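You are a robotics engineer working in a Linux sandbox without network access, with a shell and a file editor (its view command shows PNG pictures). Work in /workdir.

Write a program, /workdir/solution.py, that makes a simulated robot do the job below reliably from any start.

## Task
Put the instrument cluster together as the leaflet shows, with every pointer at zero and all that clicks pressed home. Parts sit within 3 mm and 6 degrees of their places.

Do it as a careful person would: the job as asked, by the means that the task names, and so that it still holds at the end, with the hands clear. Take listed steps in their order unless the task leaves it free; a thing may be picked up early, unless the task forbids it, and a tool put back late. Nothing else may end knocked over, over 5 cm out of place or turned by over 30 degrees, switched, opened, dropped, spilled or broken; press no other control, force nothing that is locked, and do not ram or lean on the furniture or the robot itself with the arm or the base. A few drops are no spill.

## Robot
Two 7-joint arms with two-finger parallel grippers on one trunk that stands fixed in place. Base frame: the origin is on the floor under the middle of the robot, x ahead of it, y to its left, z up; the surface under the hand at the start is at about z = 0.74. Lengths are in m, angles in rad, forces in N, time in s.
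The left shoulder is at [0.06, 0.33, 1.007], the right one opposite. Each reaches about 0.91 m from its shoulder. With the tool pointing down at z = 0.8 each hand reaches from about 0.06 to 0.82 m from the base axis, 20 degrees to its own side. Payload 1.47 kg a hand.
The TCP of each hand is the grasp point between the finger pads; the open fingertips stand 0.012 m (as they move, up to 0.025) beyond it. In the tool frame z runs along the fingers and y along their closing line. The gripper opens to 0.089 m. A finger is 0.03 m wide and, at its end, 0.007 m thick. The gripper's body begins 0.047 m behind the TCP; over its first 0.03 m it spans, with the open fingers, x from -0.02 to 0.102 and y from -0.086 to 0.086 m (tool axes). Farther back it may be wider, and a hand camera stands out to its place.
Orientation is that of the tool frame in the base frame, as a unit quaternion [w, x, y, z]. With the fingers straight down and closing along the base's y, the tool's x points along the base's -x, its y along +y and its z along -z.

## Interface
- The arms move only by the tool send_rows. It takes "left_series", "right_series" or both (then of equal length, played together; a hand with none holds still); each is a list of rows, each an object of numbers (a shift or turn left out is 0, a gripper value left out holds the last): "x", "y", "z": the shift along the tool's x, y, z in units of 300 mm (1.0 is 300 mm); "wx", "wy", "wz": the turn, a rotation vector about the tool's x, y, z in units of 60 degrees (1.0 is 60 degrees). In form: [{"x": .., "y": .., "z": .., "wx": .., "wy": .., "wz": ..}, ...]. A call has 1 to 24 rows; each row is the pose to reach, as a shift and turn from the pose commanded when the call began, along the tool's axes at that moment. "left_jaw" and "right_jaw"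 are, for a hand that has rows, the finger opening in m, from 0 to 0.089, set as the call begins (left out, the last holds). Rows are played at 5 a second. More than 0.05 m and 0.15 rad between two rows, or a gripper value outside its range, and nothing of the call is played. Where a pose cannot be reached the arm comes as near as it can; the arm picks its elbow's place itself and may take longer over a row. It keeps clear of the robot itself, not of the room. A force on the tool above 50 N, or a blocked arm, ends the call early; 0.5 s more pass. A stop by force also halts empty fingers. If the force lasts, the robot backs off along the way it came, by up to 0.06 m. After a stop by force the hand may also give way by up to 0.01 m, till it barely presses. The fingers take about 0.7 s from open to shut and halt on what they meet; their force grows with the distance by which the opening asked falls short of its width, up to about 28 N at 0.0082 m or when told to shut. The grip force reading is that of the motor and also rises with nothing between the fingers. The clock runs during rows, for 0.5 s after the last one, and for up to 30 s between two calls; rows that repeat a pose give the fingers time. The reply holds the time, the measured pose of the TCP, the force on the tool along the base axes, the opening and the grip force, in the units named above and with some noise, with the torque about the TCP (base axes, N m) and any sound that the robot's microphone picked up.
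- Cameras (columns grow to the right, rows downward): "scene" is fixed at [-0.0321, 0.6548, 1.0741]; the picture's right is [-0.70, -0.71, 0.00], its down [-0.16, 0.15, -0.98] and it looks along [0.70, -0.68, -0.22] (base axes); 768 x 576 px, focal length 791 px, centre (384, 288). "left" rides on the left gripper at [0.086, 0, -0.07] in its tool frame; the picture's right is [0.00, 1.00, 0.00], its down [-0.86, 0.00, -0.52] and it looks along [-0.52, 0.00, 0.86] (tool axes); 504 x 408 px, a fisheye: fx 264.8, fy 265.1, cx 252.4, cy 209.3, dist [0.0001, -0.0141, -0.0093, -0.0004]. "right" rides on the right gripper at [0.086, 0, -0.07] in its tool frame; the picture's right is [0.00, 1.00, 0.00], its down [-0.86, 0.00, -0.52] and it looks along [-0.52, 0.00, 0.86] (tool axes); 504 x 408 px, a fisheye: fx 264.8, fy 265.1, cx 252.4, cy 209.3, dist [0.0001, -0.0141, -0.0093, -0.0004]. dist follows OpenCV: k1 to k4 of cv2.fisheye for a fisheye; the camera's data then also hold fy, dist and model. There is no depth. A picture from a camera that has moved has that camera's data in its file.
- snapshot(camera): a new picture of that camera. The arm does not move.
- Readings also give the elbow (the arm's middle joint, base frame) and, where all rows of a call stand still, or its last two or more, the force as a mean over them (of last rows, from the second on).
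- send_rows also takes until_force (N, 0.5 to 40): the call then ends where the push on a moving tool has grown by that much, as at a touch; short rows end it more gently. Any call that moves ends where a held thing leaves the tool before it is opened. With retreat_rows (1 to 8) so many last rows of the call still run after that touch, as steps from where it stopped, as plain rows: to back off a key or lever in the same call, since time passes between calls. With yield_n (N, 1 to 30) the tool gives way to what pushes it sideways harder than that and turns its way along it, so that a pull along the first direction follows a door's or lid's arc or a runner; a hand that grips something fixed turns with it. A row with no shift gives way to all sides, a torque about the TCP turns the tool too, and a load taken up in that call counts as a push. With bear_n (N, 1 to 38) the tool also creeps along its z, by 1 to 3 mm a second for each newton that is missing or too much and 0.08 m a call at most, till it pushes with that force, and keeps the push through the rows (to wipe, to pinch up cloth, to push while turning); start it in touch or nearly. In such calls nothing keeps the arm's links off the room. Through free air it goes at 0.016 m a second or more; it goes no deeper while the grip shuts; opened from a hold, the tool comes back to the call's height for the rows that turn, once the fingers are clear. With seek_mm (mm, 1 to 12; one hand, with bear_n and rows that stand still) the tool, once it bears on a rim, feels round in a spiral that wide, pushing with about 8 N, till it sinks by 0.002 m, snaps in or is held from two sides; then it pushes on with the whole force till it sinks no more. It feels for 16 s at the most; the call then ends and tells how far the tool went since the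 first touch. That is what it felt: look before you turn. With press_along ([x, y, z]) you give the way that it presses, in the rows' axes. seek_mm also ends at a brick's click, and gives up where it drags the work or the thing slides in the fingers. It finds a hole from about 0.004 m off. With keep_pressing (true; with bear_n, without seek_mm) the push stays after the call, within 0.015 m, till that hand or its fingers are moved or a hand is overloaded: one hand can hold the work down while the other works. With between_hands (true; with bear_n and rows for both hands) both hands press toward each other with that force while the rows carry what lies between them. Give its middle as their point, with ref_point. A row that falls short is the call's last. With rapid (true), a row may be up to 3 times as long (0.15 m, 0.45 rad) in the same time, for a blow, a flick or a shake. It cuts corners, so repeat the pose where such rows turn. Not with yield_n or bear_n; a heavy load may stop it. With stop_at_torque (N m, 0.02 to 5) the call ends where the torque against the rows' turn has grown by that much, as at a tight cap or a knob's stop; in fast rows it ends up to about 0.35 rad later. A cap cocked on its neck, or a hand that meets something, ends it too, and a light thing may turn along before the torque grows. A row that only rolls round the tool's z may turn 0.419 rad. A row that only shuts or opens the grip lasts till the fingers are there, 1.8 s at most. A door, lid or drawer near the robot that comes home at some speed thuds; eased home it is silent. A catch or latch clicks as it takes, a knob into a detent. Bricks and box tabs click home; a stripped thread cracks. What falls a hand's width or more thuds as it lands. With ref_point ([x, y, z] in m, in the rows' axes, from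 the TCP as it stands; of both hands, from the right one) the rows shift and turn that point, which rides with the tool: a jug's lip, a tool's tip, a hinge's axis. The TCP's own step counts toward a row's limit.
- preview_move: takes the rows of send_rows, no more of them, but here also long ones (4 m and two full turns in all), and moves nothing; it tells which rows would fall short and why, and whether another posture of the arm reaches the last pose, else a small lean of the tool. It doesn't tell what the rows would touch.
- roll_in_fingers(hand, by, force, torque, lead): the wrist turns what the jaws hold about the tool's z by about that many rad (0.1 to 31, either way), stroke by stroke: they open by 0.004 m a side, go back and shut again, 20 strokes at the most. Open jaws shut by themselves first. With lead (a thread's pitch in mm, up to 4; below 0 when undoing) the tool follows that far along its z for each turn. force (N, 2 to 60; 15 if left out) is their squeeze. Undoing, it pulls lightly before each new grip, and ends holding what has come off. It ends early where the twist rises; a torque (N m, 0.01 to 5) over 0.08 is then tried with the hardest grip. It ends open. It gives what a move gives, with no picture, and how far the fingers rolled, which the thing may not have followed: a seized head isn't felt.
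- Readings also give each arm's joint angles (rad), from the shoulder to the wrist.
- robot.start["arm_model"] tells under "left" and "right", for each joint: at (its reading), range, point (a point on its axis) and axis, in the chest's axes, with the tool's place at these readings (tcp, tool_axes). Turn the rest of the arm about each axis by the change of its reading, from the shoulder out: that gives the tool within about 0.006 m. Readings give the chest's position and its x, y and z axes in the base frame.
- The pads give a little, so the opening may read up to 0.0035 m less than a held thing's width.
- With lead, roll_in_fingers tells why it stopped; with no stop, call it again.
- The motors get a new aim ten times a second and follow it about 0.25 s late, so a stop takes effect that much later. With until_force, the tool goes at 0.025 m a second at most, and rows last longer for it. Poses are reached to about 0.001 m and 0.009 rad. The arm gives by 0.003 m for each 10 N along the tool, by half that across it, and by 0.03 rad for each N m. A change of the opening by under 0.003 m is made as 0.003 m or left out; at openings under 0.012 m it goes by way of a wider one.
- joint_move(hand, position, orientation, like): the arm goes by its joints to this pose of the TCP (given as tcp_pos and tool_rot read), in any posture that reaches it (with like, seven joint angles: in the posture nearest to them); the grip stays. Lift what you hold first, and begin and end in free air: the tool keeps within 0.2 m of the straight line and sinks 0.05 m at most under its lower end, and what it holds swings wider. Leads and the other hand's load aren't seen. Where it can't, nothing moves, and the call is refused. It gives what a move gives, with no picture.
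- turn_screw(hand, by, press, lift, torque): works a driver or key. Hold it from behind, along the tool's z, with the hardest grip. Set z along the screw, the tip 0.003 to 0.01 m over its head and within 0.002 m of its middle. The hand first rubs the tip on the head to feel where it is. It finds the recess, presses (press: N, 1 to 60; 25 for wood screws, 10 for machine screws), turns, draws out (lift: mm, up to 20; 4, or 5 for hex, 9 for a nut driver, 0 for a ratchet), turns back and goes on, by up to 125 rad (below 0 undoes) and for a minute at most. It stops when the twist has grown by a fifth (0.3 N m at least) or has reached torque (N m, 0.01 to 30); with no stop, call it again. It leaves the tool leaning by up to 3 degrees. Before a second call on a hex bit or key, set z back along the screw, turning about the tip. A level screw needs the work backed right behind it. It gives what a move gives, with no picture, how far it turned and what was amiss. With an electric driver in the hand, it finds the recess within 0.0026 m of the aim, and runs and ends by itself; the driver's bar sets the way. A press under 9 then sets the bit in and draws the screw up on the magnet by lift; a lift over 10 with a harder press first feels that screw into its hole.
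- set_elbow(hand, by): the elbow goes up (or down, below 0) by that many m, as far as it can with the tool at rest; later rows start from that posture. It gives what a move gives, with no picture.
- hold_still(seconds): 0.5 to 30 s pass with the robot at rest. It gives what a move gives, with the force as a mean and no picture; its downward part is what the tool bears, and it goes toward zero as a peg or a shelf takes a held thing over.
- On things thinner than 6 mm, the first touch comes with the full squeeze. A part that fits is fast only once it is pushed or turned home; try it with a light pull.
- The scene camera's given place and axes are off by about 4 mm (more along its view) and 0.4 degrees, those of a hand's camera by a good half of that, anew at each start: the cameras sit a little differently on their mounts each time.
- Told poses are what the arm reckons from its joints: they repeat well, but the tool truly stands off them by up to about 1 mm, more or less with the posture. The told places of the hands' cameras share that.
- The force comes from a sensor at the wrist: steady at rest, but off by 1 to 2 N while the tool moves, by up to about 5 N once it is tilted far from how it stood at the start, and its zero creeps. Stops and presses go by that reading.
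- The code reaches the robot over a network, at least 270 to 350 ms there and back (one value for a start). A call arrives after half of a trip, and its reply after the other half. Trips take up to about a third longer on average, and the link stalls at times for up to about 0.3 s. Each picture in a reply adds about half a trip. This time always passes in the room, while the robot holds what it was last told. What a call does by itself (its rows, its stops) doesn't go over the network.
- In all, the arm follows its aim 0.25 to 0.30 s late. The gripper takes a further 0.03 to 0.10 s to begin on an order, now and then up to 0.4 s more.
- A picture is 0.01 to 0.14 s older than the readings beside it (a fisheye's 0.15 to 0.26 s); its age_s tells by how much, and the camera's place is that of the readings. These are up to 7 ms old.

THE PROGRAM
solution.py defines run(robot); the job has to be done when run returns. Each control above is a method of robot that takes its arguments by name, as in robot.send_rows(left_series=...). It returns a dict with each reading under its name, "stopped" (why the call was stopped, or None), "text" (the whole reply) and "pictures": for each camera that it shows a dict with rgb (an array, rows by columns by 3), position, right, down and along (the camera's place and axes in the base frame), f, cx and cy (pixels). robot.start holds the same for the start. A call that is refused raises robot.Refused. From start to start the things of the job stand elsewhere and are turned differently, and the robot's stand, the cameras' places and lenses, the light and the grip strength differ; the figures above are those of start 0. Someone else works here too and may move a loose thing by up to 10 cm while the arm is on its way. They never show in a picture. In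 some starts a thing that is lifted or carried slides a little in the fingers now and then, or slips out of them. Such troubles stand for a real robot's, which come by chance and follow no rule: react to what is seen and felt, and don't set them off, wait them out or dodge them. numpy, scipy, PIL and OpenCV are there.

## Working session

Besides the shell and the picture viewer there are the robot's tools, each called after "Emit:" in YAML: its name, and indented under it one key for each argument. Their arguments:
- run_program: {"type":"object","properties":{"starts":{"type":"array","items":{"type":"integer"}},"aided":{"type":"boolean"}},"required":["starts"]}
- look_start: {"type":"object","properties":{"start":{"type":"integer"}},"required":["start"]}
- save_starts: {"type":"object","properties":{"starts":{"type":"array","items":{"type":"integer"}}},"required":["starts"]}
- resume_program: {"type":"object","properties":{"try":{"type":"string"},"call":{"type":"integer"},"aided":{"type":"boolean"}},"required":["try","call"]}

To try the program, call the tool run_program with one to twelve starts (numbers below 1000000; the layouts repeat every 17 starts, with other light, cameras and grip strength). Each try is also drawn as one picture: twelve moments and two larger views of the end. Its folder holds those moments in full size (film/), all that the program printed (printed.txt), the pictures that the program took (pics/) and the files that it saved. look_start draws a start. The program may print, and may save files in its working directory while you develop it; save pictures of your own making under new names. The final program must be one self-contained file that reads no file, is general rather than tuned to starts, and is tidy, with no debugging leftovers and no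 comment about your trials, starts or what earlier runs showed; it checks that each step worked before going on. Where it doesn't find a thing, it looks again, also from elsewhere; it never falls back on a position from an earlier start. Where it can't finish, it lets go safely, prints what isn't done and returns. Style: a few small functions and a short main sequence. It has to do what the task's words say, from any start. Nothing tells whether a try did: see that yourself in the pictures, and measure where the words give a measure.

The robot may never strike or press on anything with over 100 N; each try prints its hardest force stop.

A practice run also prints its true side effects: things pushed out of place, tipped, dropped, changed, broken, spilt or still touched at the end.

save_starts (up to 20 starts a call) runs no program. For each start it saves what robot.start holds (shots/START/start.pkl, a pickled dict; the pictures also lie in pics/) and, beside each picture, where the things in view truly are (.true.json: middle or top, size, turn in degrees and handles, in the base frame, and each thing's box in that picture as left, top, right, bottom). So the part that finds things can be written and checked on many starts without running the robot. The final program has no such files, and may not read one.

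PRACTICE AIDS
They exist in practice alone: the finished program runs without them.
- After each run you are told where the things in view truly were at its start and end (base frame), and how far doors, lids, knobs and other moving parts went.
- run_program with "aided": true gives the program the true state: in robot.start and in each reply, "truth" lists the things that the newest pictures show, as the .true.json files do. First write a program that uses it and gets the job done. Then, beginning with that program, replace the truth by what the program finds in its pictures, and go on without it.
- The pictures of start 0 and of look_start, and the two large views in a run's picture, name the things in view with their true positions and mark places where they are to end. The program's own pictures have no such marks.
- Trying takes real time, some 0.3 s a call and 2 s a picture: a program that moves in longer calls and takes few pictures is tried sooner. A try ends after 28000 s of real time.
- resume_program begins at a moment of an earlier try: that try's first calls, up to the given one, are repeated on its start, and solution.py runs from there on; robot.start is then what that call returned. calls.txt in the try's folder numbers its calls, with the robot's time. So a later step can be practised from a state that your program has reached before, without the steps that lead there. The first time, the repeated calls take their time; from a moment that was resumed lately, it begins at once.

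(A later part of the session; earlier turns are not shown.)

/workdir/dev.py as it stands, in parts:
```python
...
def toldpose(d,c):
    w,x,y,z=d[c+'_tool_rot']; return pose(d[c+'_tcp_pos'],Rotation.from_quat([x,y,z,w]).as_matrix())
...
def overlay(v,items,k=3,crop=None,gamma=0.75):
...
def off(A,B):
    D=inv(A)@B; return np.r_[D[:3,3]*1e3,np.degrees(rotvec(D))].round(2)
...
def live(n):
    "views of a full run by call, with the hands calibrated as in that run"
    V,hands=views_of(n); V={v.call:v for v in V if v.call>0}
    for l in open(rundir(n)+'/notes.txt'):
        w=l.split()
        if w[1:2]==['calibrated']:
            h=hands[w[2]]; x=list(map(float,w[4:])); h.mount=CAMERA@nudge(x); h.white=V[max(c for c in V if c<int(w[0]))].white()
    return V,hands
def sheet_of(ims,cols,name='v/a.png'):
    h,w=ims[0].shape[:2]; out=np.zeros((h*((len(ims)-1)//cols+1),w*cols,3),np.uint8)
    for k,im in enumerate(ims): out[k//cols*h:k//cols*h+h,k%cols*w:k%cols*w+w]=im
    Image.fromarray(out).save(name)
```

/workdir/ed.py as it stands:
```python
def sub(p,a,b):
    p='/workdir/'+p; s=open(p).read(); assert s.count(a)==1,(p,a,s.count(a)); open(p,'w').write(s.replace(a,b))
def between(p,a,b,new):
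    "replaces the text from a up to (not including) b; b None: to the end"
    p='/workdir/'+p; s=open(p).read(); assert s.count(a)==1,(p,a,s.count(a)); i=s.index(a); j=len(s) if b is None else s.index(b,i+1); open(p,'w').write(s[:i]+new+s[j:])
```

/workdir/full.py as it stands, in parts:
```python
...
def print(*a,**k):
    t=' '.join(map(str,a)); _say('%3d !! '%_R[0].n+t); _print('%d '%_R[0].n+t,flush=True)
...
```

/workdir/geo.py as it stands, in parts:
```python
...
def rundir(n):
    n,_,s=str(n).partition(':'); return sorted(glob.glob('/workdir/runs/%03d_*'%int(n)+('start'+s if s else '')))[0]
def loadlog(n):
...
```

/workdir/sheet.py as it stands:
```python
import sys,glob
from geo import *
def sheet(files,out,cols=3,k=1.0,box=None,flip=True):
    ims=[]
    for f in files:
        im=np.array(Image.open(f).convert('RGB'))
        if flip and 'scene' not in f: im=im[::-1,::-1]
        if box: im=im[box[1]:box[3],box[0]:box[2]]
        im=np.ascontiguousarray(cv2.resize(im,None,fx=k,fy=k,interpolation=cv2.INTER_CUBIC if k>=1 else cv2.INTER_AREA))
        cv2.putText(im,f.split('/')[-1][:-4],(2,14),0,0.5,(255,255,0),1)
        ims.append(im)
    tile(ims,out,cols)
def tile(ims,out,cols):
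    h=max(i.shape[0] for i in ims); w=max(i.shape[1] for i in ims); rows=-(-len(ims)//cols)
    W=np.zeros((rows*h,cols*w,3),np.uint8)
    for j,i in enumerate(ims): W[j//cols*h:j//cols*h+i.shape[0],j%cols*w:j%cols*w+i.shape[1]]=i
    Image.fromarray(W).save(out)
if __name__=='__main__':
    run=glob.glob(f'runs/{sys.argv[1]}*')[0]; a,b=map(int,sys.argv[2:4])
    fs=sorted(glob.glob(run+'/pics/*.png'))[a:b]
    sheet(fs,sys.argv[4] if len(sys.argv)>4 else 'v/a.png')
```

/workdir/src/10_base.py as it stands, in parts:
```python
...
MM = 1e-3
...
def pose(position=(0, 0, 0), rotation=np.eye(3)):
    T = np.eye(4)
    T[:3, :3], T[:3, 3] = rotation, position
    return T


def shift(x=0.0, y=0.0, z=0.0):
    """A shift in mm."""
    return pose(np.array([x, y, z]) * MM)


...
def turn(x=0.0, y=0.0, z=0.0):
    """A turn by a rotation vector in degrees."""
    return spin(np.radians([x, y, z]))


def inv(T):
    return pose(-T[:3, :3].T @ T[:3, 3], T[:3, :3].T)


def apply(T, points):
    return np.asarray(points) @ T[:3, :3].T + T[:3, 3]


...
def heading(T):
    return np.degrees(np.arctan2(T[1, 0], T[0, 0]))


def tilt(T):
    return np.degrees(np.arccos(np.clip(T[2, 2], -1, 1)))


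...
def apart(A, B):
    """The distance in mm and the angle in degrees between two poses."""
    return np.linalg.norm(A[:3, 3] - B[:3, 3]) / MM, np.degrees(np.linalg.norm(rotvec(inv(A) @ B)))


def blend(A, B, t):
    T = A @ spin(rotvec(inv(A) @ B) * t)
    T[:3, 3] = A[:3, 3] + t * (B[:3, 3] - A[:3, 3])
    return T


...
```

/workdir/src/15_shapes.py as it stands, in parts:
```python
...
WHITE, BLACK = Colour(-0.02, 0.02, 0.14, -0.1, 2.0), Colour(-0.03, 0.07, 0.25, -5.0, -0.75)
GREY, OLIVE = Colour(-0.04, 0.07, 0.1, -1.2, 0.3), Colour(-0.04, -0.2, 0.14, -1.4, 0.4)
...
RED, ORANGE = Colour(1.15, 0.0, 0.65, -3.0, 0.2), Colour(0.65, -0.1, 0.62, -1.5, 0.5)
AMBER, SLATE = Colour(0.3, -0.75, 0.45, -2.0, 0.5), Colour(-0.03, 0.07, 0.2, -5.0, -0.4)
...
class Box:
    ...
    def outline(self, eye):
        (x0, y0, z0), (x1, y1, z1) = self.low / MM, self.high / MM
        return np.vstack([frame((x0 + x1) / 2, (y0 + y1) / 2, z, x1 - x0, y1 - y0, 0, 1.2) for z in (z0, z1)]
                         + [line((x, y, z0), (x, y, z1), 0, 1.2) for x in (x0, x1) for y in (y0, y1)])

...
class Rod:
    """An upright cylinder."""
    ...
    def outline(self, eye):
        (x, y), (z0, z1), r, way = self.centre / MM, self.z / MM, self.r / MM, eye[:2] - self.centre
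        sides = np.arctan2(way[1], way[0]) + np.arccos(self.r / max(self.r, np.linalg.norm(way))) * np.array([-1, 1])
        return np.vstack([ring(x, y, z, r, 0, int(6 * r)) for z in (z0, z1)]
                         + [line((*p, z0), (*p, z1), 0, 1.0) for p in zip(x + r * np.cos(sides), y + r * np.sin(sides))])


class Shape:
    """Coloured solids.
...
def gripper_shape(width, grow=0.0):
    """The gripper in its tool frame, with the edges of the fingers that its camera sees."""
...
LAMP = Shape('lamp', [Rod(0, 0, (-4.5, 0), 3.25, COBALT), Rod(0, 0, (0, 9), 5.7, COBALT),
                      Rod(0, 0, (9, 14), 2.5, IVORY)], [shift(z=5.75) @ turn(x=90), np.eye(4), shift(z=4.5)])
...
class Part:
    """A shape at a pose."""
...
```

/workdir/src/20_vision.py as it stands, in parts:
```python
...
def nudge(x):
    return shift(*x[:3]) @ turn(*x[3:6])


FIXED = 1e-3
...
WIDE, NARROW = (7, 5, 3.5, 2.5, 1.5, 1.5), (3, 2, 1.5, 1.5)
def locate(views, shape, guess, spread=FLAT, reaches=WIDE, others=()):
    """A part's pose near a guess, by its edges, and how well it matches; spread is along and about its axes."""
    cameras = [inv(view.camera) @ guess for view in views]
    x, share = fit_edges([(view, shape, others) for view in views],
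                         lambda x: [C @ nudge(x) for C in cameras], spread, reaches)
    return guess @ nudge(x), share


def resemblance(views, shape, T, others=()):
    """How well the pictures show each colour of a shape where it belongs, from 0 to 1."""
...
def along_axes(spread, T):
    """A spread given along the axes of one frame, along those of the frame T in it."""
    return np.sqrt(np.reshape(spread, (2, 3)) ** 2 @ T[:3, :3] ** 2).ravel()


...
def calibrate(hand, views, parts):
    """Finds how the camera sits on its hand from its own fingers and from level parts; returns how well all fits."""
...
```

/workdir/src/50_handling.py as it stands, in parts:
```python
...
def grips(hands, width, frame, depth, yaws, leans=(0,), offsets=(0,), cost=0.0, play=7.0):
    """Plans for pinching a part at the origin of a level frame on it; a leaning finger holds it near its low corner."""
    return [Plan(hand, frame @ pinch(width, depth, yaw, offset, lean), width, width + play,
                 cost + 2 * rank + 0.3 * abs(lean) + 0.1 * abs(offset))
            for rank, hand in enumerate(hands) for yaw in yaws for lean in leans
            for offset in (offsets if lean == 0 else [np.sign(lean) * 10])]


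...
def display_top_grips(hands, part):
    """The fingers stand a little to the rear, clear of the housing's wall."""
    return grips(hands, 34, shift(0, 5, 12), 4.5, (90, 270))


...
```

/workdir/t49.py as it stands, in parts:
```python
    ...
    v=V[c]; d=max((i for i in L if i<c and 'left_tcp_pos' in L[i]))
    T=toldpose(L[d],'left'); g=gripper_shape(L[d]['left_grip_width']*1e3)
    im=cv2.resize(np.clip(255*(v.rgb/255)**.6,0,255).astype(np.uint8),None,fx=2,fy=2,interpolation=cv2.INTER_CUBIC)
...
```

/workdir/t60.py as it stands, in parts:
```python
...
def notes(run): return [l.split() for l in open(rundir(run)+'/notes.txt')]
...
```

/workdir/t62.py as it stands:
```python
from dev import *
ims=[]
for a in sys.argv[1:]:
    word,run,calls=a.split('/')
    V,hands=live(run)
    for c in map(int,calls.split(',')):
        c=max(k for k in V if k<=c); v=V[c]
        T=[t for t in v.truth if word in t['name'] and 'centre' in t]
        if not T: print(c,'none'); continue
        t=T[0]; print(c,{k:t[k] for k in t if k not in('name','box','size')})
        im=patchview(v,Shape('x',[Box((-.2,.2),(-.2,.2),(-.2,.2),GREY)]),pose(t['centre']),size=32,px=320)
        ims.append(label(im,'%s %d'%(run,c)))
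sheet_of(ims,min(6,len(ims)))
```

View /workdir/v/a.png

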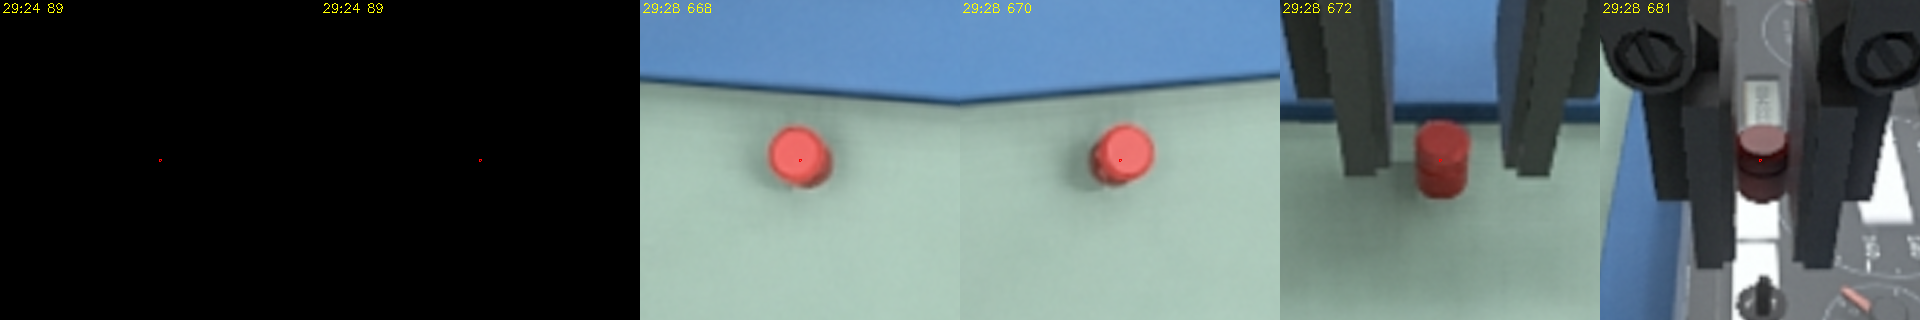

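```bash
cd /workdir; python3 t62.py display/29:24/96,98,132; ls runs | grep -E '02[6-9]' | tr '\n' ' '; python3 - <<'E'
import json,glob
for n in range(17):
    T={}
    for f in glob.glob('/workdir/shots/%d/pics/*.true.json'%n):
        for t in json.load(open(f))['things']:
            if 'tilt' in t and (t['tilt'] not in (0,90) ): T[t['name'],tuple(t['centre'])]=(t['yaw'],t['tilt'],t['foot_top_z'])
    for k,v in T.items():
        if 'leaf' not in k[0] and 'inst' not in k[0]: print(n,k,v)
E
```

```text
96 {'centre': [0.465, 0.349, 0.754], 'yaw': -112.0, 'tilt': 97, 'foot_top_z': [0.74, 0.769]}
98 {'centre': [0.465, 0.349, 0.754], 'yaw': -112.0, 'tilt': 97, 'foot_top_z': [0.74, 0.769]}
132 {'centre': [0.465, 0.349, 0.754], 'yaw': -112.0, 'tilt': 97, 'foot_top_z': [0.74, 0.769]}
026_start0 026_start1 026_start2 026_start3 026_start4 026_start5 026_start6 026_start7 027_start0 027_start1 027_start2 027_start3 027_start5 027_start6 027_start7 027_start8 028_start10 028_start11 028_start12 028_start13 028_start14 028_start15 028_start16 028_start18 028_start19 028_start23 028_start4 028_start9 029_start17 029_start20 029_start22 029_start24 029_start25 029_start26 029_start28 029_start30 029_start31 029_start35 029_start36 029_start40 1 ('dial plate', (0.727, 0.319, 0.759)) (1.0, 2, [0.739, 0.779])
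2 ('dial plate', (0.75, 0.304, 0.759)) (15.0, 2, [0.739, 0.779])
6 ('dial plate', (0.606, 0.267, 0.759)) (42.0, 2, [0.739, 0.779])
6 ('black cluster hood', (0.334, -0.46, 0.758)) (87.0, 4, [0.74, 0.776])
7 ('dial plate', (0.684, 0.259, 0.759)) (20.0, 2, [0.739, 0.779])
7 ('mileage display', (0.465, 0.349, 0.754)) (-112.0, 97, [0.74, 0.769])
8 ('dial plate', (0.626, 0.278, 0.759)) (77.0, 2, [0.739, 0.779])
8 ('blue dial lamp', (0.481, 0.293, 0.755)) (151.0, 80, [0.747, 0.762])
10 ('dial plate', (0.764, 0.42, 0.759)) (-173.0, 2, [0.739, 0.779])
11 ('dial plate', (0.657, 0.387, 0.759)) (105.0, 2, [0.739, 0.779])
12 ('mileage display', (0.586, 0.451, 0.749)) (179.0, 95, [0.74, 0.758])
13 ('dial plate', (0.72, 0.317, 0.759)) (44.0, 2, [0.739, 0.779])
15 ('dial plate', (0.728, 0.427, 0.759)) (176.0, 2, [0.739, 0.779])
16 ('dial plate', (0.64, 0.34, 0.759)) (-174.0, 2, [0.739, 0.779])
```

View /workdir/v/a.png

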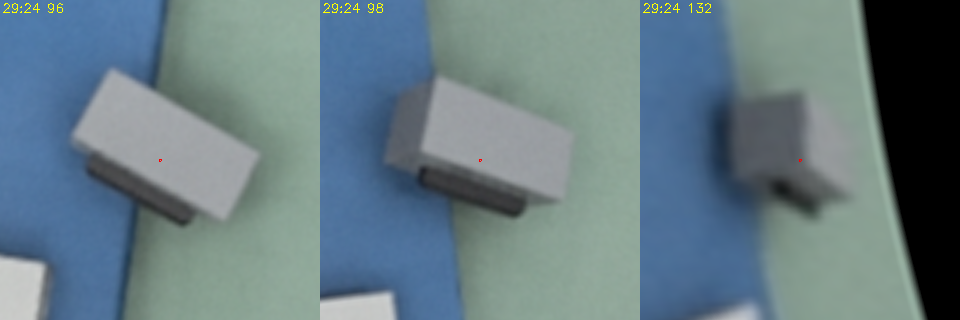

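```bash
cd /workdir; cp -r src old/src_029; cat > e_.py <<'E'
from ed import *
V='src/20_vision.py'; S='src/15_shapes.py'
between(V,'def settle(','def calibrate(','''def match(views, shape, guess, spread, others=()):
    """A part's pose near a guess, and how well its edges and colours match there, from 0 to 1."""
    T, share = locate(views, shape, guess, spread, (10, *WIDE) if shape.big else WIDE, others)
    return T, (share + resemblance(views, shape, T, others)) / 2


def match_around(views, shape, guess, spread, others=()):
    """The best match, starting from the guess and from either side of it wherever the spread is wide."""
    steps = [side * step for step in np.diag(spread)[np.greater(spread, (1, 1, 1, 10, 10, 10))] for side in (-1.3, 1.3)]
    return max((match(views, shape, guess @ nudge(step), spread, others) for step in [np.zeros(6), *steps]),
               key=lambda fit: fit[1] - 0.01 * apart(guess, fit[0])[0])


def settle(views, shape, guess, others=(), sure=False):
    """The pose of a resting part near a rough guess, turned the way that matches best, and how well it does.

    Unless the pictures are sure to tell more, a small part is taken to lie level, at the height guessed.
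    """
    spread = (6, 6, 2, shape.tips, shape.tips, 4) if shape.big else (3, 3, 2 if sure else 0.3, FIXED, FIXED, 10)
    fits = [match(views, shape, guess @ flip, along_axes(spread, guess @ flip), others) for flip in shape.flips]
    T, quality = max(fits, key=lambda fit: fit[1])
    if sure and not shape.big and shape.tips > 1:
        aslant, better = match_around(views, shape, T, along_axes((1, 1, 1, shape.tips, shape.tips, 5), T), others)
        if better > quality + 0.08 and apart(T, aslant)[1] > 10:
            return aslant, better
    return T, quality


''')
between(S,"DISPLAY = Shape(","TIP = Shape(","""CASE, TONGUE = Box((-17, 17), (-8, 8), (0, 15), GREY), Box((-12, 12), (-1.5, 1.5), (-4.5, 0), BLACK)
DISPLAY = Shape('display',
                [CASE, TONGUE, Box((-16, 16), (-7, 7), (15, 15.05), OLIVE), Box((-15, 15), (-7.2, -5.6), (15, 15.1), AMBER)],
                [shift(z=8) @ turn(x=90), np.eye(4), shift(z=15) @ turn(x=180)], [CASE.outline(None), TONGUE.outline(None)],
                [GREY, OLIVE], [shift(z=7.5) @ turn(x=x) @ turn(z=z) @ shift(z=-7.5)
                                for x in range(0, 360, 90) for z in (0, 180)][1:], 15)
BUTTON = Shape('button', [Rod(0, 0, (-13, 0), 4.7, RED), Rod(0, 0, (-13, -1), 5.4, RED)], [shift(z=13)])
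""")
E
python3 e_.py; cat > t64.py <<'E'
"display: inspect and hand-over fits against the truth"
from dev import *
import time
def calls(run,what):
    return [(int(l.split()[0]),l.split()) for l in open(rundir(run)+'/notes.txt') if what in l]
def truth_of(v,word): return [t for t in v.truth if word in t['name'] and 'centre' in t]
for d in sorted(glob.glob('runs/02[89]_*')):
    run='%d:%s'%(int(d[5:8]),d.split('start')[1]); V,hands=live(run); K=sorted(V)
    for c,w in calls(run,'inspect display'):
        W=[V[K[K.index(c)-1]],V[c]]; t=truth_of(V[c],'display')
        if not t: continue
        t=t[0]; x,y,z,yaw,tl=map(float,w[-5:]); g=pose(np.array([x,y,z])*MM)@turn(z=yaw)@turn(x=round(tl/90)*90)
        t0=time.process_time(); T,q=settle(W,DISPLAY,g,sure=True)
        print(run,c,'old q',w[3],'new %.2f'%q,(apply(T,DISPLAY.middle)-t['centre']).round(4)*1e3,'tilt %.0f/%d'%(tilt(T),t['tilt']),'roll %.0f'%np.degrees(np.arcsin(T[2,0])),'yup %.1f'%T[2,1],'dyaw %.0f'%((heading(T)-t['yaw']+90)%180-90),'%.1fs'%(time.process_time()-t0))
E
OMP_NUM_THREADS=1 python3 t64.py
```

```text
28:10 89 old q 0.60 new 0.71 [-0.3 -0.4 -1.7] tilt 0/0 roll 0 yup 0.0 dyaw 0 0.7s
28:11 98 old q 0.67 new 0.30 [ -6.9 -11.5  -4.1] tilt 180/90 roll 0 yup -0.0 dyaw -2 0.8s
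28:12 102 old q 0.71 new 0.46 [  0.8 -16.4  -0.5] tilt 77/95 roll 1 yup 1.0 dyaw 0 0.8s
28:12 121 old q 0.74 new 0.23 [ 0.2 15.7 -2.2] tilt 90/90 roll 0 yup 1.0 dyaw -1 0.7s
28:13 98 old q 0.69 new 0.67 [ 0.5  0.1 -1.8] tilt 90/90 roll 0 yup 1.0 dyaw -0 0.7s
28:14 100 old q 0.69 new 0.68 [-1.1  1.4 -1.1] tilt 90/90 roll -0 yup -1.0 dyaw -1 0.7s
28:15 96 old q 0.63 new 0.65 [-1.6  0.7 -1.7] tilt 90/90 roll 0 yup 1.0 dyaw -0 0.7s
28:16 96 old q 0.74 new 0.72 [-1.6  0.9 -2.3] tilt 90/90 roll -0 yup 1.0 dyaw 0 0.7s
28:16 115 old q 0.72 new 0.26 [-9.5 10.8 -0.5] tilt 0/90 roll -0 yup -0.0 dyaw 0 0.7s
28:18 98 old q 0.70 new 0.74 [ 0.2 -0.4 -2. ] tilt 90/90 roll -0 yup -1.0 dyaw 0 0.7s
28:19 98 old q 0.67 new 0.24 [13.3  8.2 -2.8] tilt 90/90 roll -0 yup 1.0 dyaw 0 0.8s
28:23 102 old q 0.76 new 0.73 [ 0.2 -0.2  1.1] tilt 90/90 roll 0 yup 1.0 dyaw 0 0.7s
28:4 89 old q 0.74 new 0.77 [-0.6  0.  -0.5] tilt 90/90 roll 0 yup 1.0 dyaw 0 0.7s
28:4 233 old q 0.32 new 0.31 [-14.4   1.4  -0.2] tilt 0/90 roll -0 yup -0.0 dyaw 1 0.7s
28:4 254 old q 0.78 new 0.78 [-0.9  0.3 -1.4] tilt 90/90 roll -0 yup 1.0 dyaw 0 0.7s
28:9 96 old q 0.71 new 0.72 [-0.2  0.2 -1. ] tilt 90/90 roll -0 yup 1.0 dyaw -0 0.7s
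28:9 117 old q 0.75 new 0.29 [-13.8  -3.4  -4.6] tilt 0/90 roll -0 yup -0.0 dyaw 0 0.8s
29:17 96 old q 0.70 new 0.69 [ 0.3  0.8 -1.8] tilt 90/90 roll 0 yup 1.0 dyaw -1 0.7s
29:20 98 old q 0.75 new 0.23 [12.8  3.6 -3.5] tilt 0/90 roll -0 yup 0.0 dyaw -0 0.7s
29:20 117 old q 0.71 new 0.70 [-1.4  0.4 -1.8] tilt 90/90 roll 0 yup 1.0 dyaw 0 0.7s
29:22 96 old q 0.76 new 0.76 [-0.1 -0.5 -1.2] tilt 90/90 roll 0 yup -1.0 dyaw 0 0.7s
29:24 98 old q 0.57 new 0.25 [11.  -6.2 -3.3] tilt 0/97 roll 0 yup -0.0 dyaw 1 0.7s
29:24 138 old q 0.59 new 0.74 [-0.5 -0.1 -0.8] tilt 96/97 roll 19 yup 0.9 dyaw 0 0.7s
29:24 178 old q 0.57 new 0.26 [10.8 -6.3 -3.7] tilt 0/97 roll 0 yup -0.0 dyaw 1 0.8s
29:25 94 old q 0.78 new 0.36 [ -7.7 -11.3  -2.5] tilt 0/90 roll -0 yup -0.0 dyaw -1 0.7s
29:25 240 old q 0.29 new 0.68 [ 0.1 -1.3  1. ] tilt 90/90 roll 0 yup -1.0 dyaw 0 0.6s
29:25 249 old q 0.67 new 0.66 [ 0.5 -1.2 -2. ] tilt 90/90 roll 0 yup -1.0 dyaw -0 0.7s
29:25 258 old q 0.71 new 0.70 [ 0.5 -1.2  0.1] tilt 90/90 roll -0 yup -1.0 dyaw 0 0.7s
29:26 96 old q 0.63 new 0.32 [ -2.3 -12.3  -2. ] tilt 0/90 roll -0 yup -0.0 dyaw -0 0.7s
29:26 115 old q 0.75 new 0.27 [-13.5   0.6  -3. ] tilt 0/90 roll 0 yup -0.0 dyaw 0 0.5s
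29:28 102 old q 0.72 new 0.31 [ -8.4 -10.   -3. ] tilt 0/90 roll -0 yup 0.0 dyaw -0 0.7s
29:30 98 old q 0.69 new 0.28 [13.6 -1.9 -1.9] tilt 0/90 roll 0 yup -0.0 dyaw 0 0.7s
29:31 100 old q 0.77 new 0.76 [-0.6  0.7 -1. ] tilt 90/90 roll -0 yup 1.0 dyaw -1 0.7s
29:35 98 old q 0.78 new 0.78 [ 0.1  0.1 -1.6] tilt 90/90 roll -0 yup -1.0 dyaw -0 0.7s
29:35 164 old q 0.39 new 0.39 [-0.   4.  -9.5] tilt 90/180 roll -0 yup -1.0 dyaw 1 0.8s
29:35 185 old q 0.53 new 0.33 [-13.5  -0.9  -4.5] tilt 90/180 roll -0 yup 1.0 dyaw 0 0.7s
29:35 332 old q 0.39 new 0.66 [ 0.1  0.1 -1.1] tilt 90/90 roll 0 yup 1.0 dyaw -0 0.7s
29:36 98 old q 0.77 new 0.78 [-0.3  0.2 -1.5] tilt 90/90 roll 0 yup -1.0 dyaw -0 0.7s
29:40 104 old q 0.76 new 0.30 [  2.6 -13.3  -3.4] tilt 0/90 roll -0 yup -0.0 dyaw 0 0.8s
```

```bash
cd /workdir; python3 - <<'E'
from ed import *
sub('t64.py',"g=pose(np.array([x,y,z])*MM)@turn(z=yaw)@turn(x=round(tl/90)*90)","g=max((pose(t['centre'])@shift(1,-1,-1)@turn(z=yaw)@turn(x=s*round(t['tilt']/90)*90)@pose(-DISPLAY.middle) for s in (-1,1)),key=lambda g:match(W,DISPLAY,g,(3,3,3,FIXED,FIXED,FIXED))[1])@shift(z=7.5)@turn(x=90*(t['tilt']>170))@shift(z=-7.5)")
E
OMP_NUM_THREADS=1 python3 t64.py | cut -c1-110
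```

```text
28:10 89 old q 0.60 new 0.71 [-0.3 -0.4 -1.7] tilt 0/0 roll 0 yup 0.0 dyaw 0 0.7s
28:11 98 old q 0.67 new 0.65 [ 0.8  0.7 -1.2] tilt 90/90 roll 0 yup 1.0 dyaw 0 0.6s
28:12 102 old q 0.71 new 0.67 [0.1 1.  1.4] tilt 90/95 roll -0 yup -1.0 dyaw 0 0.6s
28:12 121 old q 0.74 new 0.73 [ 0.9  0.4 -2.1] tilt 90/90 roll 0 yup 1.0 dyaw -0 0.6s
28:13 98 old q 0.69 new 0.67 [ 0.5  0.1 -1.8] tilt 90/90 roll 0 yup 1.0 dyaw -0 0.7s
28:14 100 old q 0.69 new 0.68 [-1.1  1.4 -1.1] tilt 90/90 roll -0 yup -1.0 dyaw -1 0.7s
28:15 96 old q 0.63 new 0.65 [-1.5  0.7 -1.7] tilt 90/90 roll 0 yup 1.0 dyaw -0 0.6s
28:16 96 old q 0.74 new 0.72 [-1.6  0.9 -2.3] tilt 90/90 roll -0 yup 1.0 dyaw 0 0.7s
28:16 115 old q 0.72 new 0.73 [-0.9  0.6 -0.1] tilt 90/90 roll -0 yup 1.0 dyaw 0 0.6s
28:18 98 old q 0.70 new 0.73 [ 0.2 -0.4 -1.9] tilt 90/90 roll 0 yup 1.0 dyaw 0 0.6s
28:19 98 old q 0.67 new 0.68 [-0.   0.  -1.2] tilt 90/90 roll -0 yup -1.0 dyaw -0 0.6s
28:23 102 old q 0.76 new 0.73 [ 0.2 -0.2  1.1] tilt 90/90 roll -0 yup -1.0 dyaw 0 0.5s
28:4 89 old q 0.74 new 0.77 [-0.7  0.  -0.7] tilt 90/90 roll -0 yup -1.0 dyaw 0 0.5s
28:4 233 old q 0.32 new 0.78 [-1.   0.2 -1.2] tilt 90/90 roll -0 yup -1.0 dyaw 0 0.7s
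28:4 254 old q 0.78 new 0.78 [-0.9  0.3 -1.4] tilt 90/90 roll 0 yup -1.0 dyaw 0 0.7s
28:9 96 old q 0.71 new 0.72 [-0.2  0.2 -1. ] tilt 90/90 roll -0 yup 1.0 dyaw -0 0.7s
28:9 117 old q 0.75 new 0.75 [-0.2 -0.6 -2. ] tilt 90/90 roll 0 yup 1.0 dyaw -0 0.7s
29:17 96 old q 0.70 new 0.69 [ 0.3  0.8 -1.7] tilt 90/90 roll 0 yup 1.0 dyaw -1 0.7s
29:20 98 old q 0.75 new 0.74 [-0.2 -0.8 -1.3] tilt 90/90 roll -0 yup 1.0 dyaw -1 0.7s
29:20 117 old q 0.71 new 0.70 [-1.4  0.4 -1.8] tilt 90/90 roll -0 yup -1.0 dyaw 0 0.6s
29:22 96 old q 0.76 new 0.76 [-0.1 -0.5 -1.2] tilt 90/90 roll -0 yup 1.0 dyaw 0 0.6s
29:24 98 old q 0.57 new 0.71 [-0.3  0.   0.5] tilt 96/97 roll -19 yup -0.9 dyaw -0 0.7s
29:24 138 old q 0.59 new 0.74 [-0.5 -0.1 -0.8] tilt 96/97 roll -19 yup -0.9 dyaw 0 0.6s
29:24 178 old q 0.57 new 0.75 [-0.4 -0.2 -0.9] tilt 97/97 roll -19 yup -0.9 dyaw -0 0.7s
29:25 94 old q 0.78 new 0.77 [ 0.3 -0.5 -0.5] tilt 90/90 roll 0 yup 1.0 dyaw -0 0.7s
29:25 240 old q 0.29 new 0.68 [ 0.1 -1.3  0.9] tilt 90/90 roll 0 yup -1.0 dyaw 0 0.7s
29:25 249 old q 0.67 new 0.67 [ 0.5 -1.2 -2. ] tilt 90/90 roll -0 yup 1.0 dyaw -0 0.7s
29:25 258 old q 0.71 new 0.70 [ 0.5 -1.2 -0. ] tilt 90/90 roll 0 yup 1.0 dyaw 0 0.6s
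29:26 96 old q 0.63 new 0.63 [-0.1  1.1 -0.4] tilt 90/90 roll -0 yup -1.0 dyaw -0 0.6s
29:26 115 old q 0.75 new 0.74 [ 0.2 -0.  -0.3] tilt 90/90 roll -0 yup -1.0 dyaw 0 0.6s
29:28 102 old q 0.72 new 0.71 [-0.2  0.6 -1.6] tilt 90/90 roll 0 yup 1.0 dyaw 0 0.7s
29:30 98 old q 0.69 new 0.69 [ 0.1 -0.2 -0.4] tilt 90/90 roll -0 yup -1.0 dyaw -0 0.7s
29:31 100 old q 0.77 new 0.76 [-0.6  0.7 -1. ] tilt 90/90 roll -0 yup 1.0 dyaw -1 0.6s
29:35 98 old q 0.78 new 0.78 [ 0.1  0.1 -1.7] tilt 90/90 roll 0 yup 1.0 dyaw -0 0.7s
29:35 164 old q 0.39 new 0.67 [-0.  -0.  -2.3] tilt 180/180 roll 0 yup 0.0 dyaw -0 0.8s
29:35 185 old q 0.53 new 0.79 [-0.1  0.8 -1.3] tilt 180/180 roll 0 yup -0.0 dyaw 0 0.7s
29:35 332 old q 0.39 new 0.66 [ 0.1  0.1 -1.1] tilt 90/90 roll -0 yup -1.0 dyaw -0 0.7s
29:36 98 old q 0.77 new 0.78 [-0.3  0.2 -1.5] tilt 90/90 roll -0 yup 1.0 dyaw -0 0.7s
29:40 104 old q 0.76 new 0.77 [ 0.1  0.  -1.7] tilt 90/90 roll -0 yup 1.0 dyaw 1 0.7s
```

```bash
cd /workdir; cat > t65.py <<'E'
"display: size of the case from inspect + still views"
from dev import *
def calls(run,what): return [(int(l.split()[0]),l.split()) for l in open(rundir(run)+'/notes.txt') if what in l]
def truth_of(v,word): return [t for t in v.truth if word in t['name'] and 'centre' in t]
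cases=[]
for d in sorted(glob.glob('runs/02[89]_*')):
    run='%d:%s'%(int(d[5:8]),d.split('start')[1]); V,hands=live(run); K=sorted(V)
    for c,w in calls(run,'still display')[:1]:
        k=K.index(c); W=[V[K[k-2]],V[K[k-1]],V[c]]; t=truth_of(V[c],'display')
        if not t or t[0]['tilt']!=90: continue
        t=t[0]
        g=max((pose(t['centre'])@shift(0,0,-1)@turn(z=t['yaw'])@turn(x=s*90)@pose(-DISPLAY.middle) for s in (-1,1)),key=lambda g:match(W,DISPLAY,g,(3,3,3,FIXED,FIXED,FIXED))[1])
        T,q=settle(W,DISPLAY,g,sure=True); cases.append((run,W,T,t))
pickle.dump(cases,open('v/disp.pkl','wb')) if 0 else 0
for h in (14.5,15,15.5,16):
  for d in (7.75,8,8.25):
    sh=Shape('d',[Box((-17,17),(-d,d),(0,h)),TONGUE],marks=[Box((-17,17),(-d,d),(0,h)).outline(None),TONGUE.outline(None)])
    print(h,d,np.mean([locate(W,sh,T,(1,1,1,FIXED,2,FIXED),NARROW)[1] for _,W,T,_ in cases]).round(3))
ims=[]
for run,W,T,t in cases:
    A=locate(W[:2],DISPLAY,T,(1,1,1,FIXED,2,FIXED),NARROW)[0]
    B,q=match(W[2:],DISPLAY,A,along_axes((1,1,.2,FIXED,FIXED,2),A))
    print(run,'yup',T[2,1].round(),off(T,A)[:3],off(A,B)[:3],'%.2f'%q)
    if len(ims)<8: ims+=[overlay(W[2],[(DISPLAY,A)],k=5,crop=400)]
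sheet_of(ims,4)
E
OMP_NUM_THREADS=1 python3 t65.py
```

```text
14.5 7.75 0.632
14.5 8 0.635
14.5 8.25 0.648
15 7.75 0.784
15 8 0.798
15 8.25 0.795
15.5 7.75 0.797
15.5 8 0.796
15.5 8.25 0.784
16 7.75 0.65
16 8 0.64
16 8.25 0.628
28:11 yup 1.0 [-0.01  0.12 -0.02] [0.43 0.01 0.13] 0.63
28:13 yup 1.0 [-0.03 -0.15  0.02] [ 0.3  -0.   -0.16] 0.67
28:14 yup 1.0 [-0.04  0.06  0.  ] [0.14 0.   0.04] 0.60
28:15 yup 1.0 [ 0.1   0.27 -0.09] [-0.12 -0.02  0.23] 0.62
28:16 yup -1.0 [-0.36  0.58  0.07] [0.67 0.04 0.37] 0.74
28:18 yup 1.0 [ 0.05 -0.5  -0.  ] [0.   0.   0.21] 0.52
28:19 yup 1.0 [-0.02  0.25 -0.03] [-0.02 -0.03  0.18] 0.63
28:23 yup 1.0 [-0.44  1.17  0.06] [0.23 0.14 0.98] 0.62
28:4 yup 1.0 [ 0.17  1.07 -0.06] [-0.11 -0.05  0.73] 0.62
28:9 yup 1.0 [-0.12  0.02 -0.01] [0.34 0.03 0.07] 0.76
29:17 yup 1.0 [ 0.    0.03 -0.02] [0.2  0.03 0.06] 0.57
29:20 yup 1.0 [ 0.09 -0.18 -0.  ] [-0.6  -0.02  0.15] 0.68
29:22 yup 1.0 [-0.04  0.04 -0.1 ] [0.11 0.1  0.25] 0.63
29:25 yup 1.0 [-0.24  0.56  0.02] [0.4  0.05 0.49] 0.63
29:26 yup 1.0 [0.21 0.95 0.11] [-0.48 -0.04 -0.65] 0.57
29:28 yup 1.0 [ 0.09 -0.48  0.04] [-0.53  0.09 -0.28] 0.69
29:30 yup 1.0 [-0.16  0.79  0.  ] [0.62 0.03 0.6 ] 0.64
29:31 yup 1.0 [-0.01  0.09  0.02] [ 0.12 -0.12 -0.04] 0.70
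29:35 yup 1.0 [ 0.04  0.06 -0.02] [-0.6  -0.01  0.49] 0.55
29:36 yup 1.0 [-0.07  0.15 -0.07] [0.32 0.03 0.21] 0.64
29:40 yup 1.0 [-0.04 -0.09 -0.05] [0.   0.04 0.15] 0.70
```

View /workdir/v/a.png

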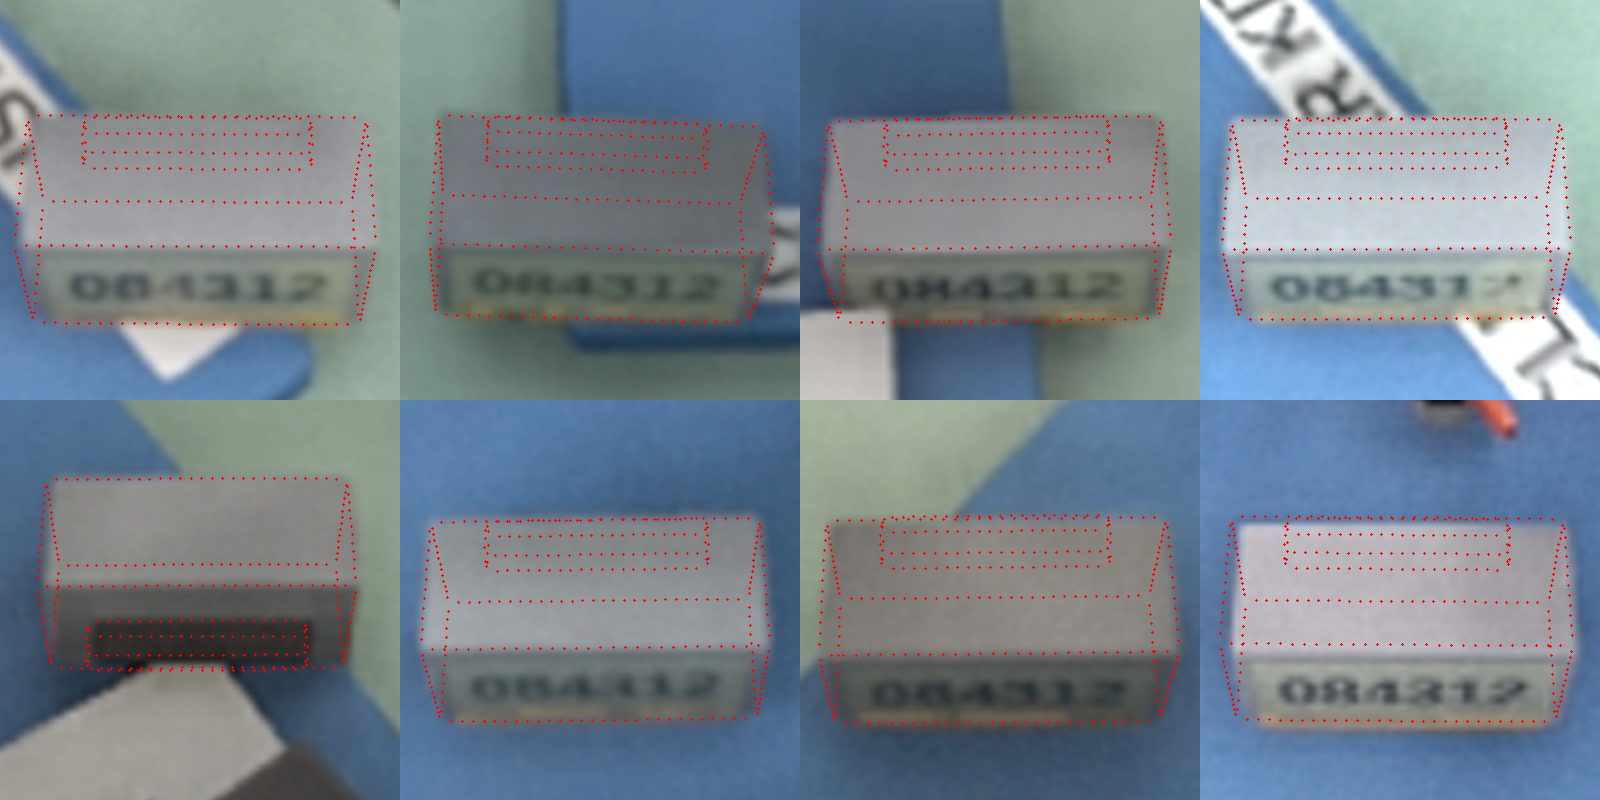

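```bash
cd /workdir; cat > t66.py <<'E'
"hand-over fits"
from dev import *
import time
def calls(run,what): return [(int(l.split()[0]),l.split()) for l in open(rundir(run)+'/notes.txt') if what in l]
shape,word=(DISPLAY,'display') if sys.argv[1]=='d' else (LAMP,'lamp')
ims=[]
for d in sorted(glob.glob('runs/02[89]_*')):
    run='%d:%s'%(int(d[5:8]),d.split('start')[1]); V,hands=live(run); K=sorted(V); L={i:r for i,_,_,r in loadlog(run)}
    for c,w in calls(run,'hand-over '+word)[:2]:
        W=[V[K[K.index(c)-1]],V[c]]; r=L[c-1]
        holder=[Part(gripper_shape(r['left_grip_width']*1e3),toldpose(r,'left'))]
        plans=display_top_grips([None],None) if shape is DISPLAY else grips([None],11.5,shift(z=6),4,(90,270))
        G=[blend(W[0].tool,W[1].tool,.5)@shift(z=42)@inv(p.grip) for p in plans]
        g=min(G,key=lambda g:np.linalg.norm(g[:3,3]-apply(holder[0].pose,(0,0,.02))))
        sp=(2,2,2,*[3 if shape is DISPLAY else FIXED]*3)
        t0=time.process_time()
        fits=[match_around(W,shape,g@f,sp,holder) for f in ([np.eye(4),turn(z=180)] if shape is DISPLAY else [np.eye(4)])]
        k=int(np.argmax([f[1] for f in fits])); T,q=fits[k]; T=T@turn(z=180*k)
        t=min([t for t in V[c].truth if word in t['name'] and 'centre' in t],key=lambda t:np.linalg.norm(t['centre']-T[:3,3]))
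        print(run,c,'old',' '.join(w[3:8]),'| new',' '.join('%.2f'%f[1] for f in fits),off(g,T).round(1),'err',((apply(T,shape.middle)-t['centre'])*1e3).round(1),'tilt %.0f/%d'%(tilt(T),t['tilt']),'%.1fs'%(time.process_time()-t0))
        if len(ims)<8: ims+=[overlay(W[1],[(shape,T)],k=5,crop=400)]
sheet_of(ims,4)
E
OMP_NUM_THREADS=1 python3 t66.py d
```

```text
28:11 114 old 0.76 -0.7 -0.7 -0.9 -0.1 | new 0.57 0.53 [-0.4 -0.5 -1.  -0.1  0.8  0.2] err [-0.3  0.8 -0.4] tilt 30/29 1.0s
28:12 137 old 0.80 1.4 0.2 -0.6 -0.3 | new 0.61 0.56 [ 1.1  0.4 -0.7 -0.3 -0.9  1.7] err [1.2 1.1 0.1] tilt 30/31 0.9s
28:13 116 old 0.87 -0.9 0.4 -1.7 -0.7 | new 0.59 0.63 [-0.8 -0.  -2.  -0.7 -2.2 -2.8] err [ 0.7  1.3 -0.2] tilt 31/32 0.9s
28:14 116 old 0.77 -0.6 0.6 -0.2 0.1 | new 0.60 0.54 [-0.2  1.  -0.2  0.2 -0.6  0.6] err [-0.4  0.9 -0.1] tilt 30/31 0.9s
28:15 113 old 0.90 -0.6 -1.3 -2.8 0.6 | new 0.65 0.61 [-0.2 -1.2 -2.6  0.4  0.4 -1.6] err [ 1.   0.3 -1.4] tilt 31/31 0.9s
28:16 131 old 0.86 0 -0.1 -1.6 -1.7 | new 0.62 0.58 [ 0.   0.8 -1.9 -1.5 -0.1  0.5] err [-0.3  0.8 -0.7] tilt 29/30 1.0s
28:18 116 old 0.84 0.1 0.2 -1.8 0.6 | new 0.57 0.62 [ 0.3  0.1 -2.1  0.7 -0.5  0.9] err [ 0.5  1.4 -0.8] tilt 29/29 0.9s
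28:19 114 old 0.88 -0.5 0.5 -2.3 -1.3 | new 0.64 0.59 [-0.6  0.6 -2.  -1.3  0.6  0.6] err [-0.3  1.9 -0.7] tilt 28/29 1.0s
28:23 120 old 0.81 0 -0.7 -1.6 0.4 | new 0.53 0.58 [ 0.1 -0.9 -1.8  0.7 -0.2 -0.7] err [-0.8  1.8 -0.4] tilt 30/30 1.0s
28:4 106 old 0.43 0.7 -1.1 -3 -6.6 | new 0.67 0.63 [ 0.1 -0.5 -4.3  0.4  2.4 -5.1] err [ 0.4  2.3 -1.9] tilt 30/31 1.0s
28:4 270 old 0.84 0.4 0.6 -1.5 -0.3 | new 0.61 0.56 [ 0.6  1.1 -1.6 -0.3  0.2 -0. ] err [ 0.3  1.3 -0.8] tilt 30/30 1.0s
28:9 134 old 0.89 0 0.9 -2.5 0.8 | new 0.64 0.59 [ 0.3  1.3 -2.7  0.9  0.   0.4] err [ 0.9  0.8 -0.4] tilt 31/31 1.0s
29:17 112 old 0.82 0.6 -0.5 -1.5 0.5 | new 0.56 0.59 [ 0.5 -0.9 -1.4  0.4 -0.6 -0.2] err [ 0.1  0.8 -1. ] tilt 30/30 0.9s
29:20 133 old 0.79 -0.1 -1.3 -0.6 0.6 | new 0.55 0.59 [ 0.  -1.6 -0.4  0.5 -1.  -0.1] err [0.2 1.1 0.7] tilt 29/30 0.9s
29:22 114 old 0.87 -0.5 0.3 -1.8 -0.4 | new 0.62 0.59 [-0.4  0.7 -2.2 -0.3  1.6 -0.4] err [-0.1  1.7 -1.2] tilt 30/30 1.0s
29:25 111 old 0.63 -0.7 6.7 -3.3 9.2 | new 0.63 0.59 [-0.5 -1.5 -4.6 -0.5  1.   0. ] err [-0.3 -0.2 -1.9] tilt 30/30 1.0s
29:25 276 old 0.67 1.1 1.5 -3.8 2.7 | new 0.52 0.49 [ 0.4  1.4 -4.4  2.6 -1.3 -0. ] err [ 0.2  0.1 -1.7] tilt 28/30 1.0s
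29:26 132 old 0.70 0.5 -0.2 -2.2 1.5 | new 0.49 0.53 [ 0.6 -0.2 -2.5  1.6 -1.4  1.3] err [-0.1  0.9 -0.6] tilt 29/30 0.9s
29:28 120 old 0.79 -0.8 2 -1.2 -1.8 | new 0.56 0.52 [-1.2  2.1 -1.4 -1.7  1.5 -1. ] err [-0.7  1.8 -0.4] tilt 28/30 0.9s
29:30 116 old 0.88 -0.1 0.9 -2.4 -0.7 | new 0.63 0.58 [-0.2  1.4 -2.3 -0.6  0.6  1. ] err [ 0.3  1.5 -1.5] tilt 29/30 0.7s
29:31 116 old 0.87 0.4 0.8 -1.3 -0.7 | new 0.62 0.58 [-0.2  0.9 -1.6 -0.7 -0.3 -1.3] err [ 0.2  1.5 -0.7] tilt 29/30 0.9s
29:35 116 old 0.90 -0.1 -0.2 -2.3 1.1 | new 0.60 0.64 [-0.  -0.5 -2.3  1.2 -1.   0.6] err [ 0.1  1.5 -1.1] tilt 29/30 0.9s
29:35 201 old 0.77 0 0.8 -1.6 4.4 | new 0.49 0.49 [ 0.   0.5 -1.8  4.3 -0.6  0.1] err [ 1.   0.5 -3.6] tilt 26/120 0.9s
29:36 114 old 0.80 -0.4 0.8 -2.4 -1.4 | new 0.60 0.56 [-0.2  0.9 -2.4 -1.2  0.8  0.5] err [ 0.2  1.1 -1.6] tilt 28/30 0.9s
29:40 122 old 0.78 0.4 1.7 -1 -0.3 | new 0.56 0.52 [ 0.   1.9 -1.3 -0.2  1.   0.6] err [-0.4  0.7 -0.2] tilt 30/30 0.9s
```

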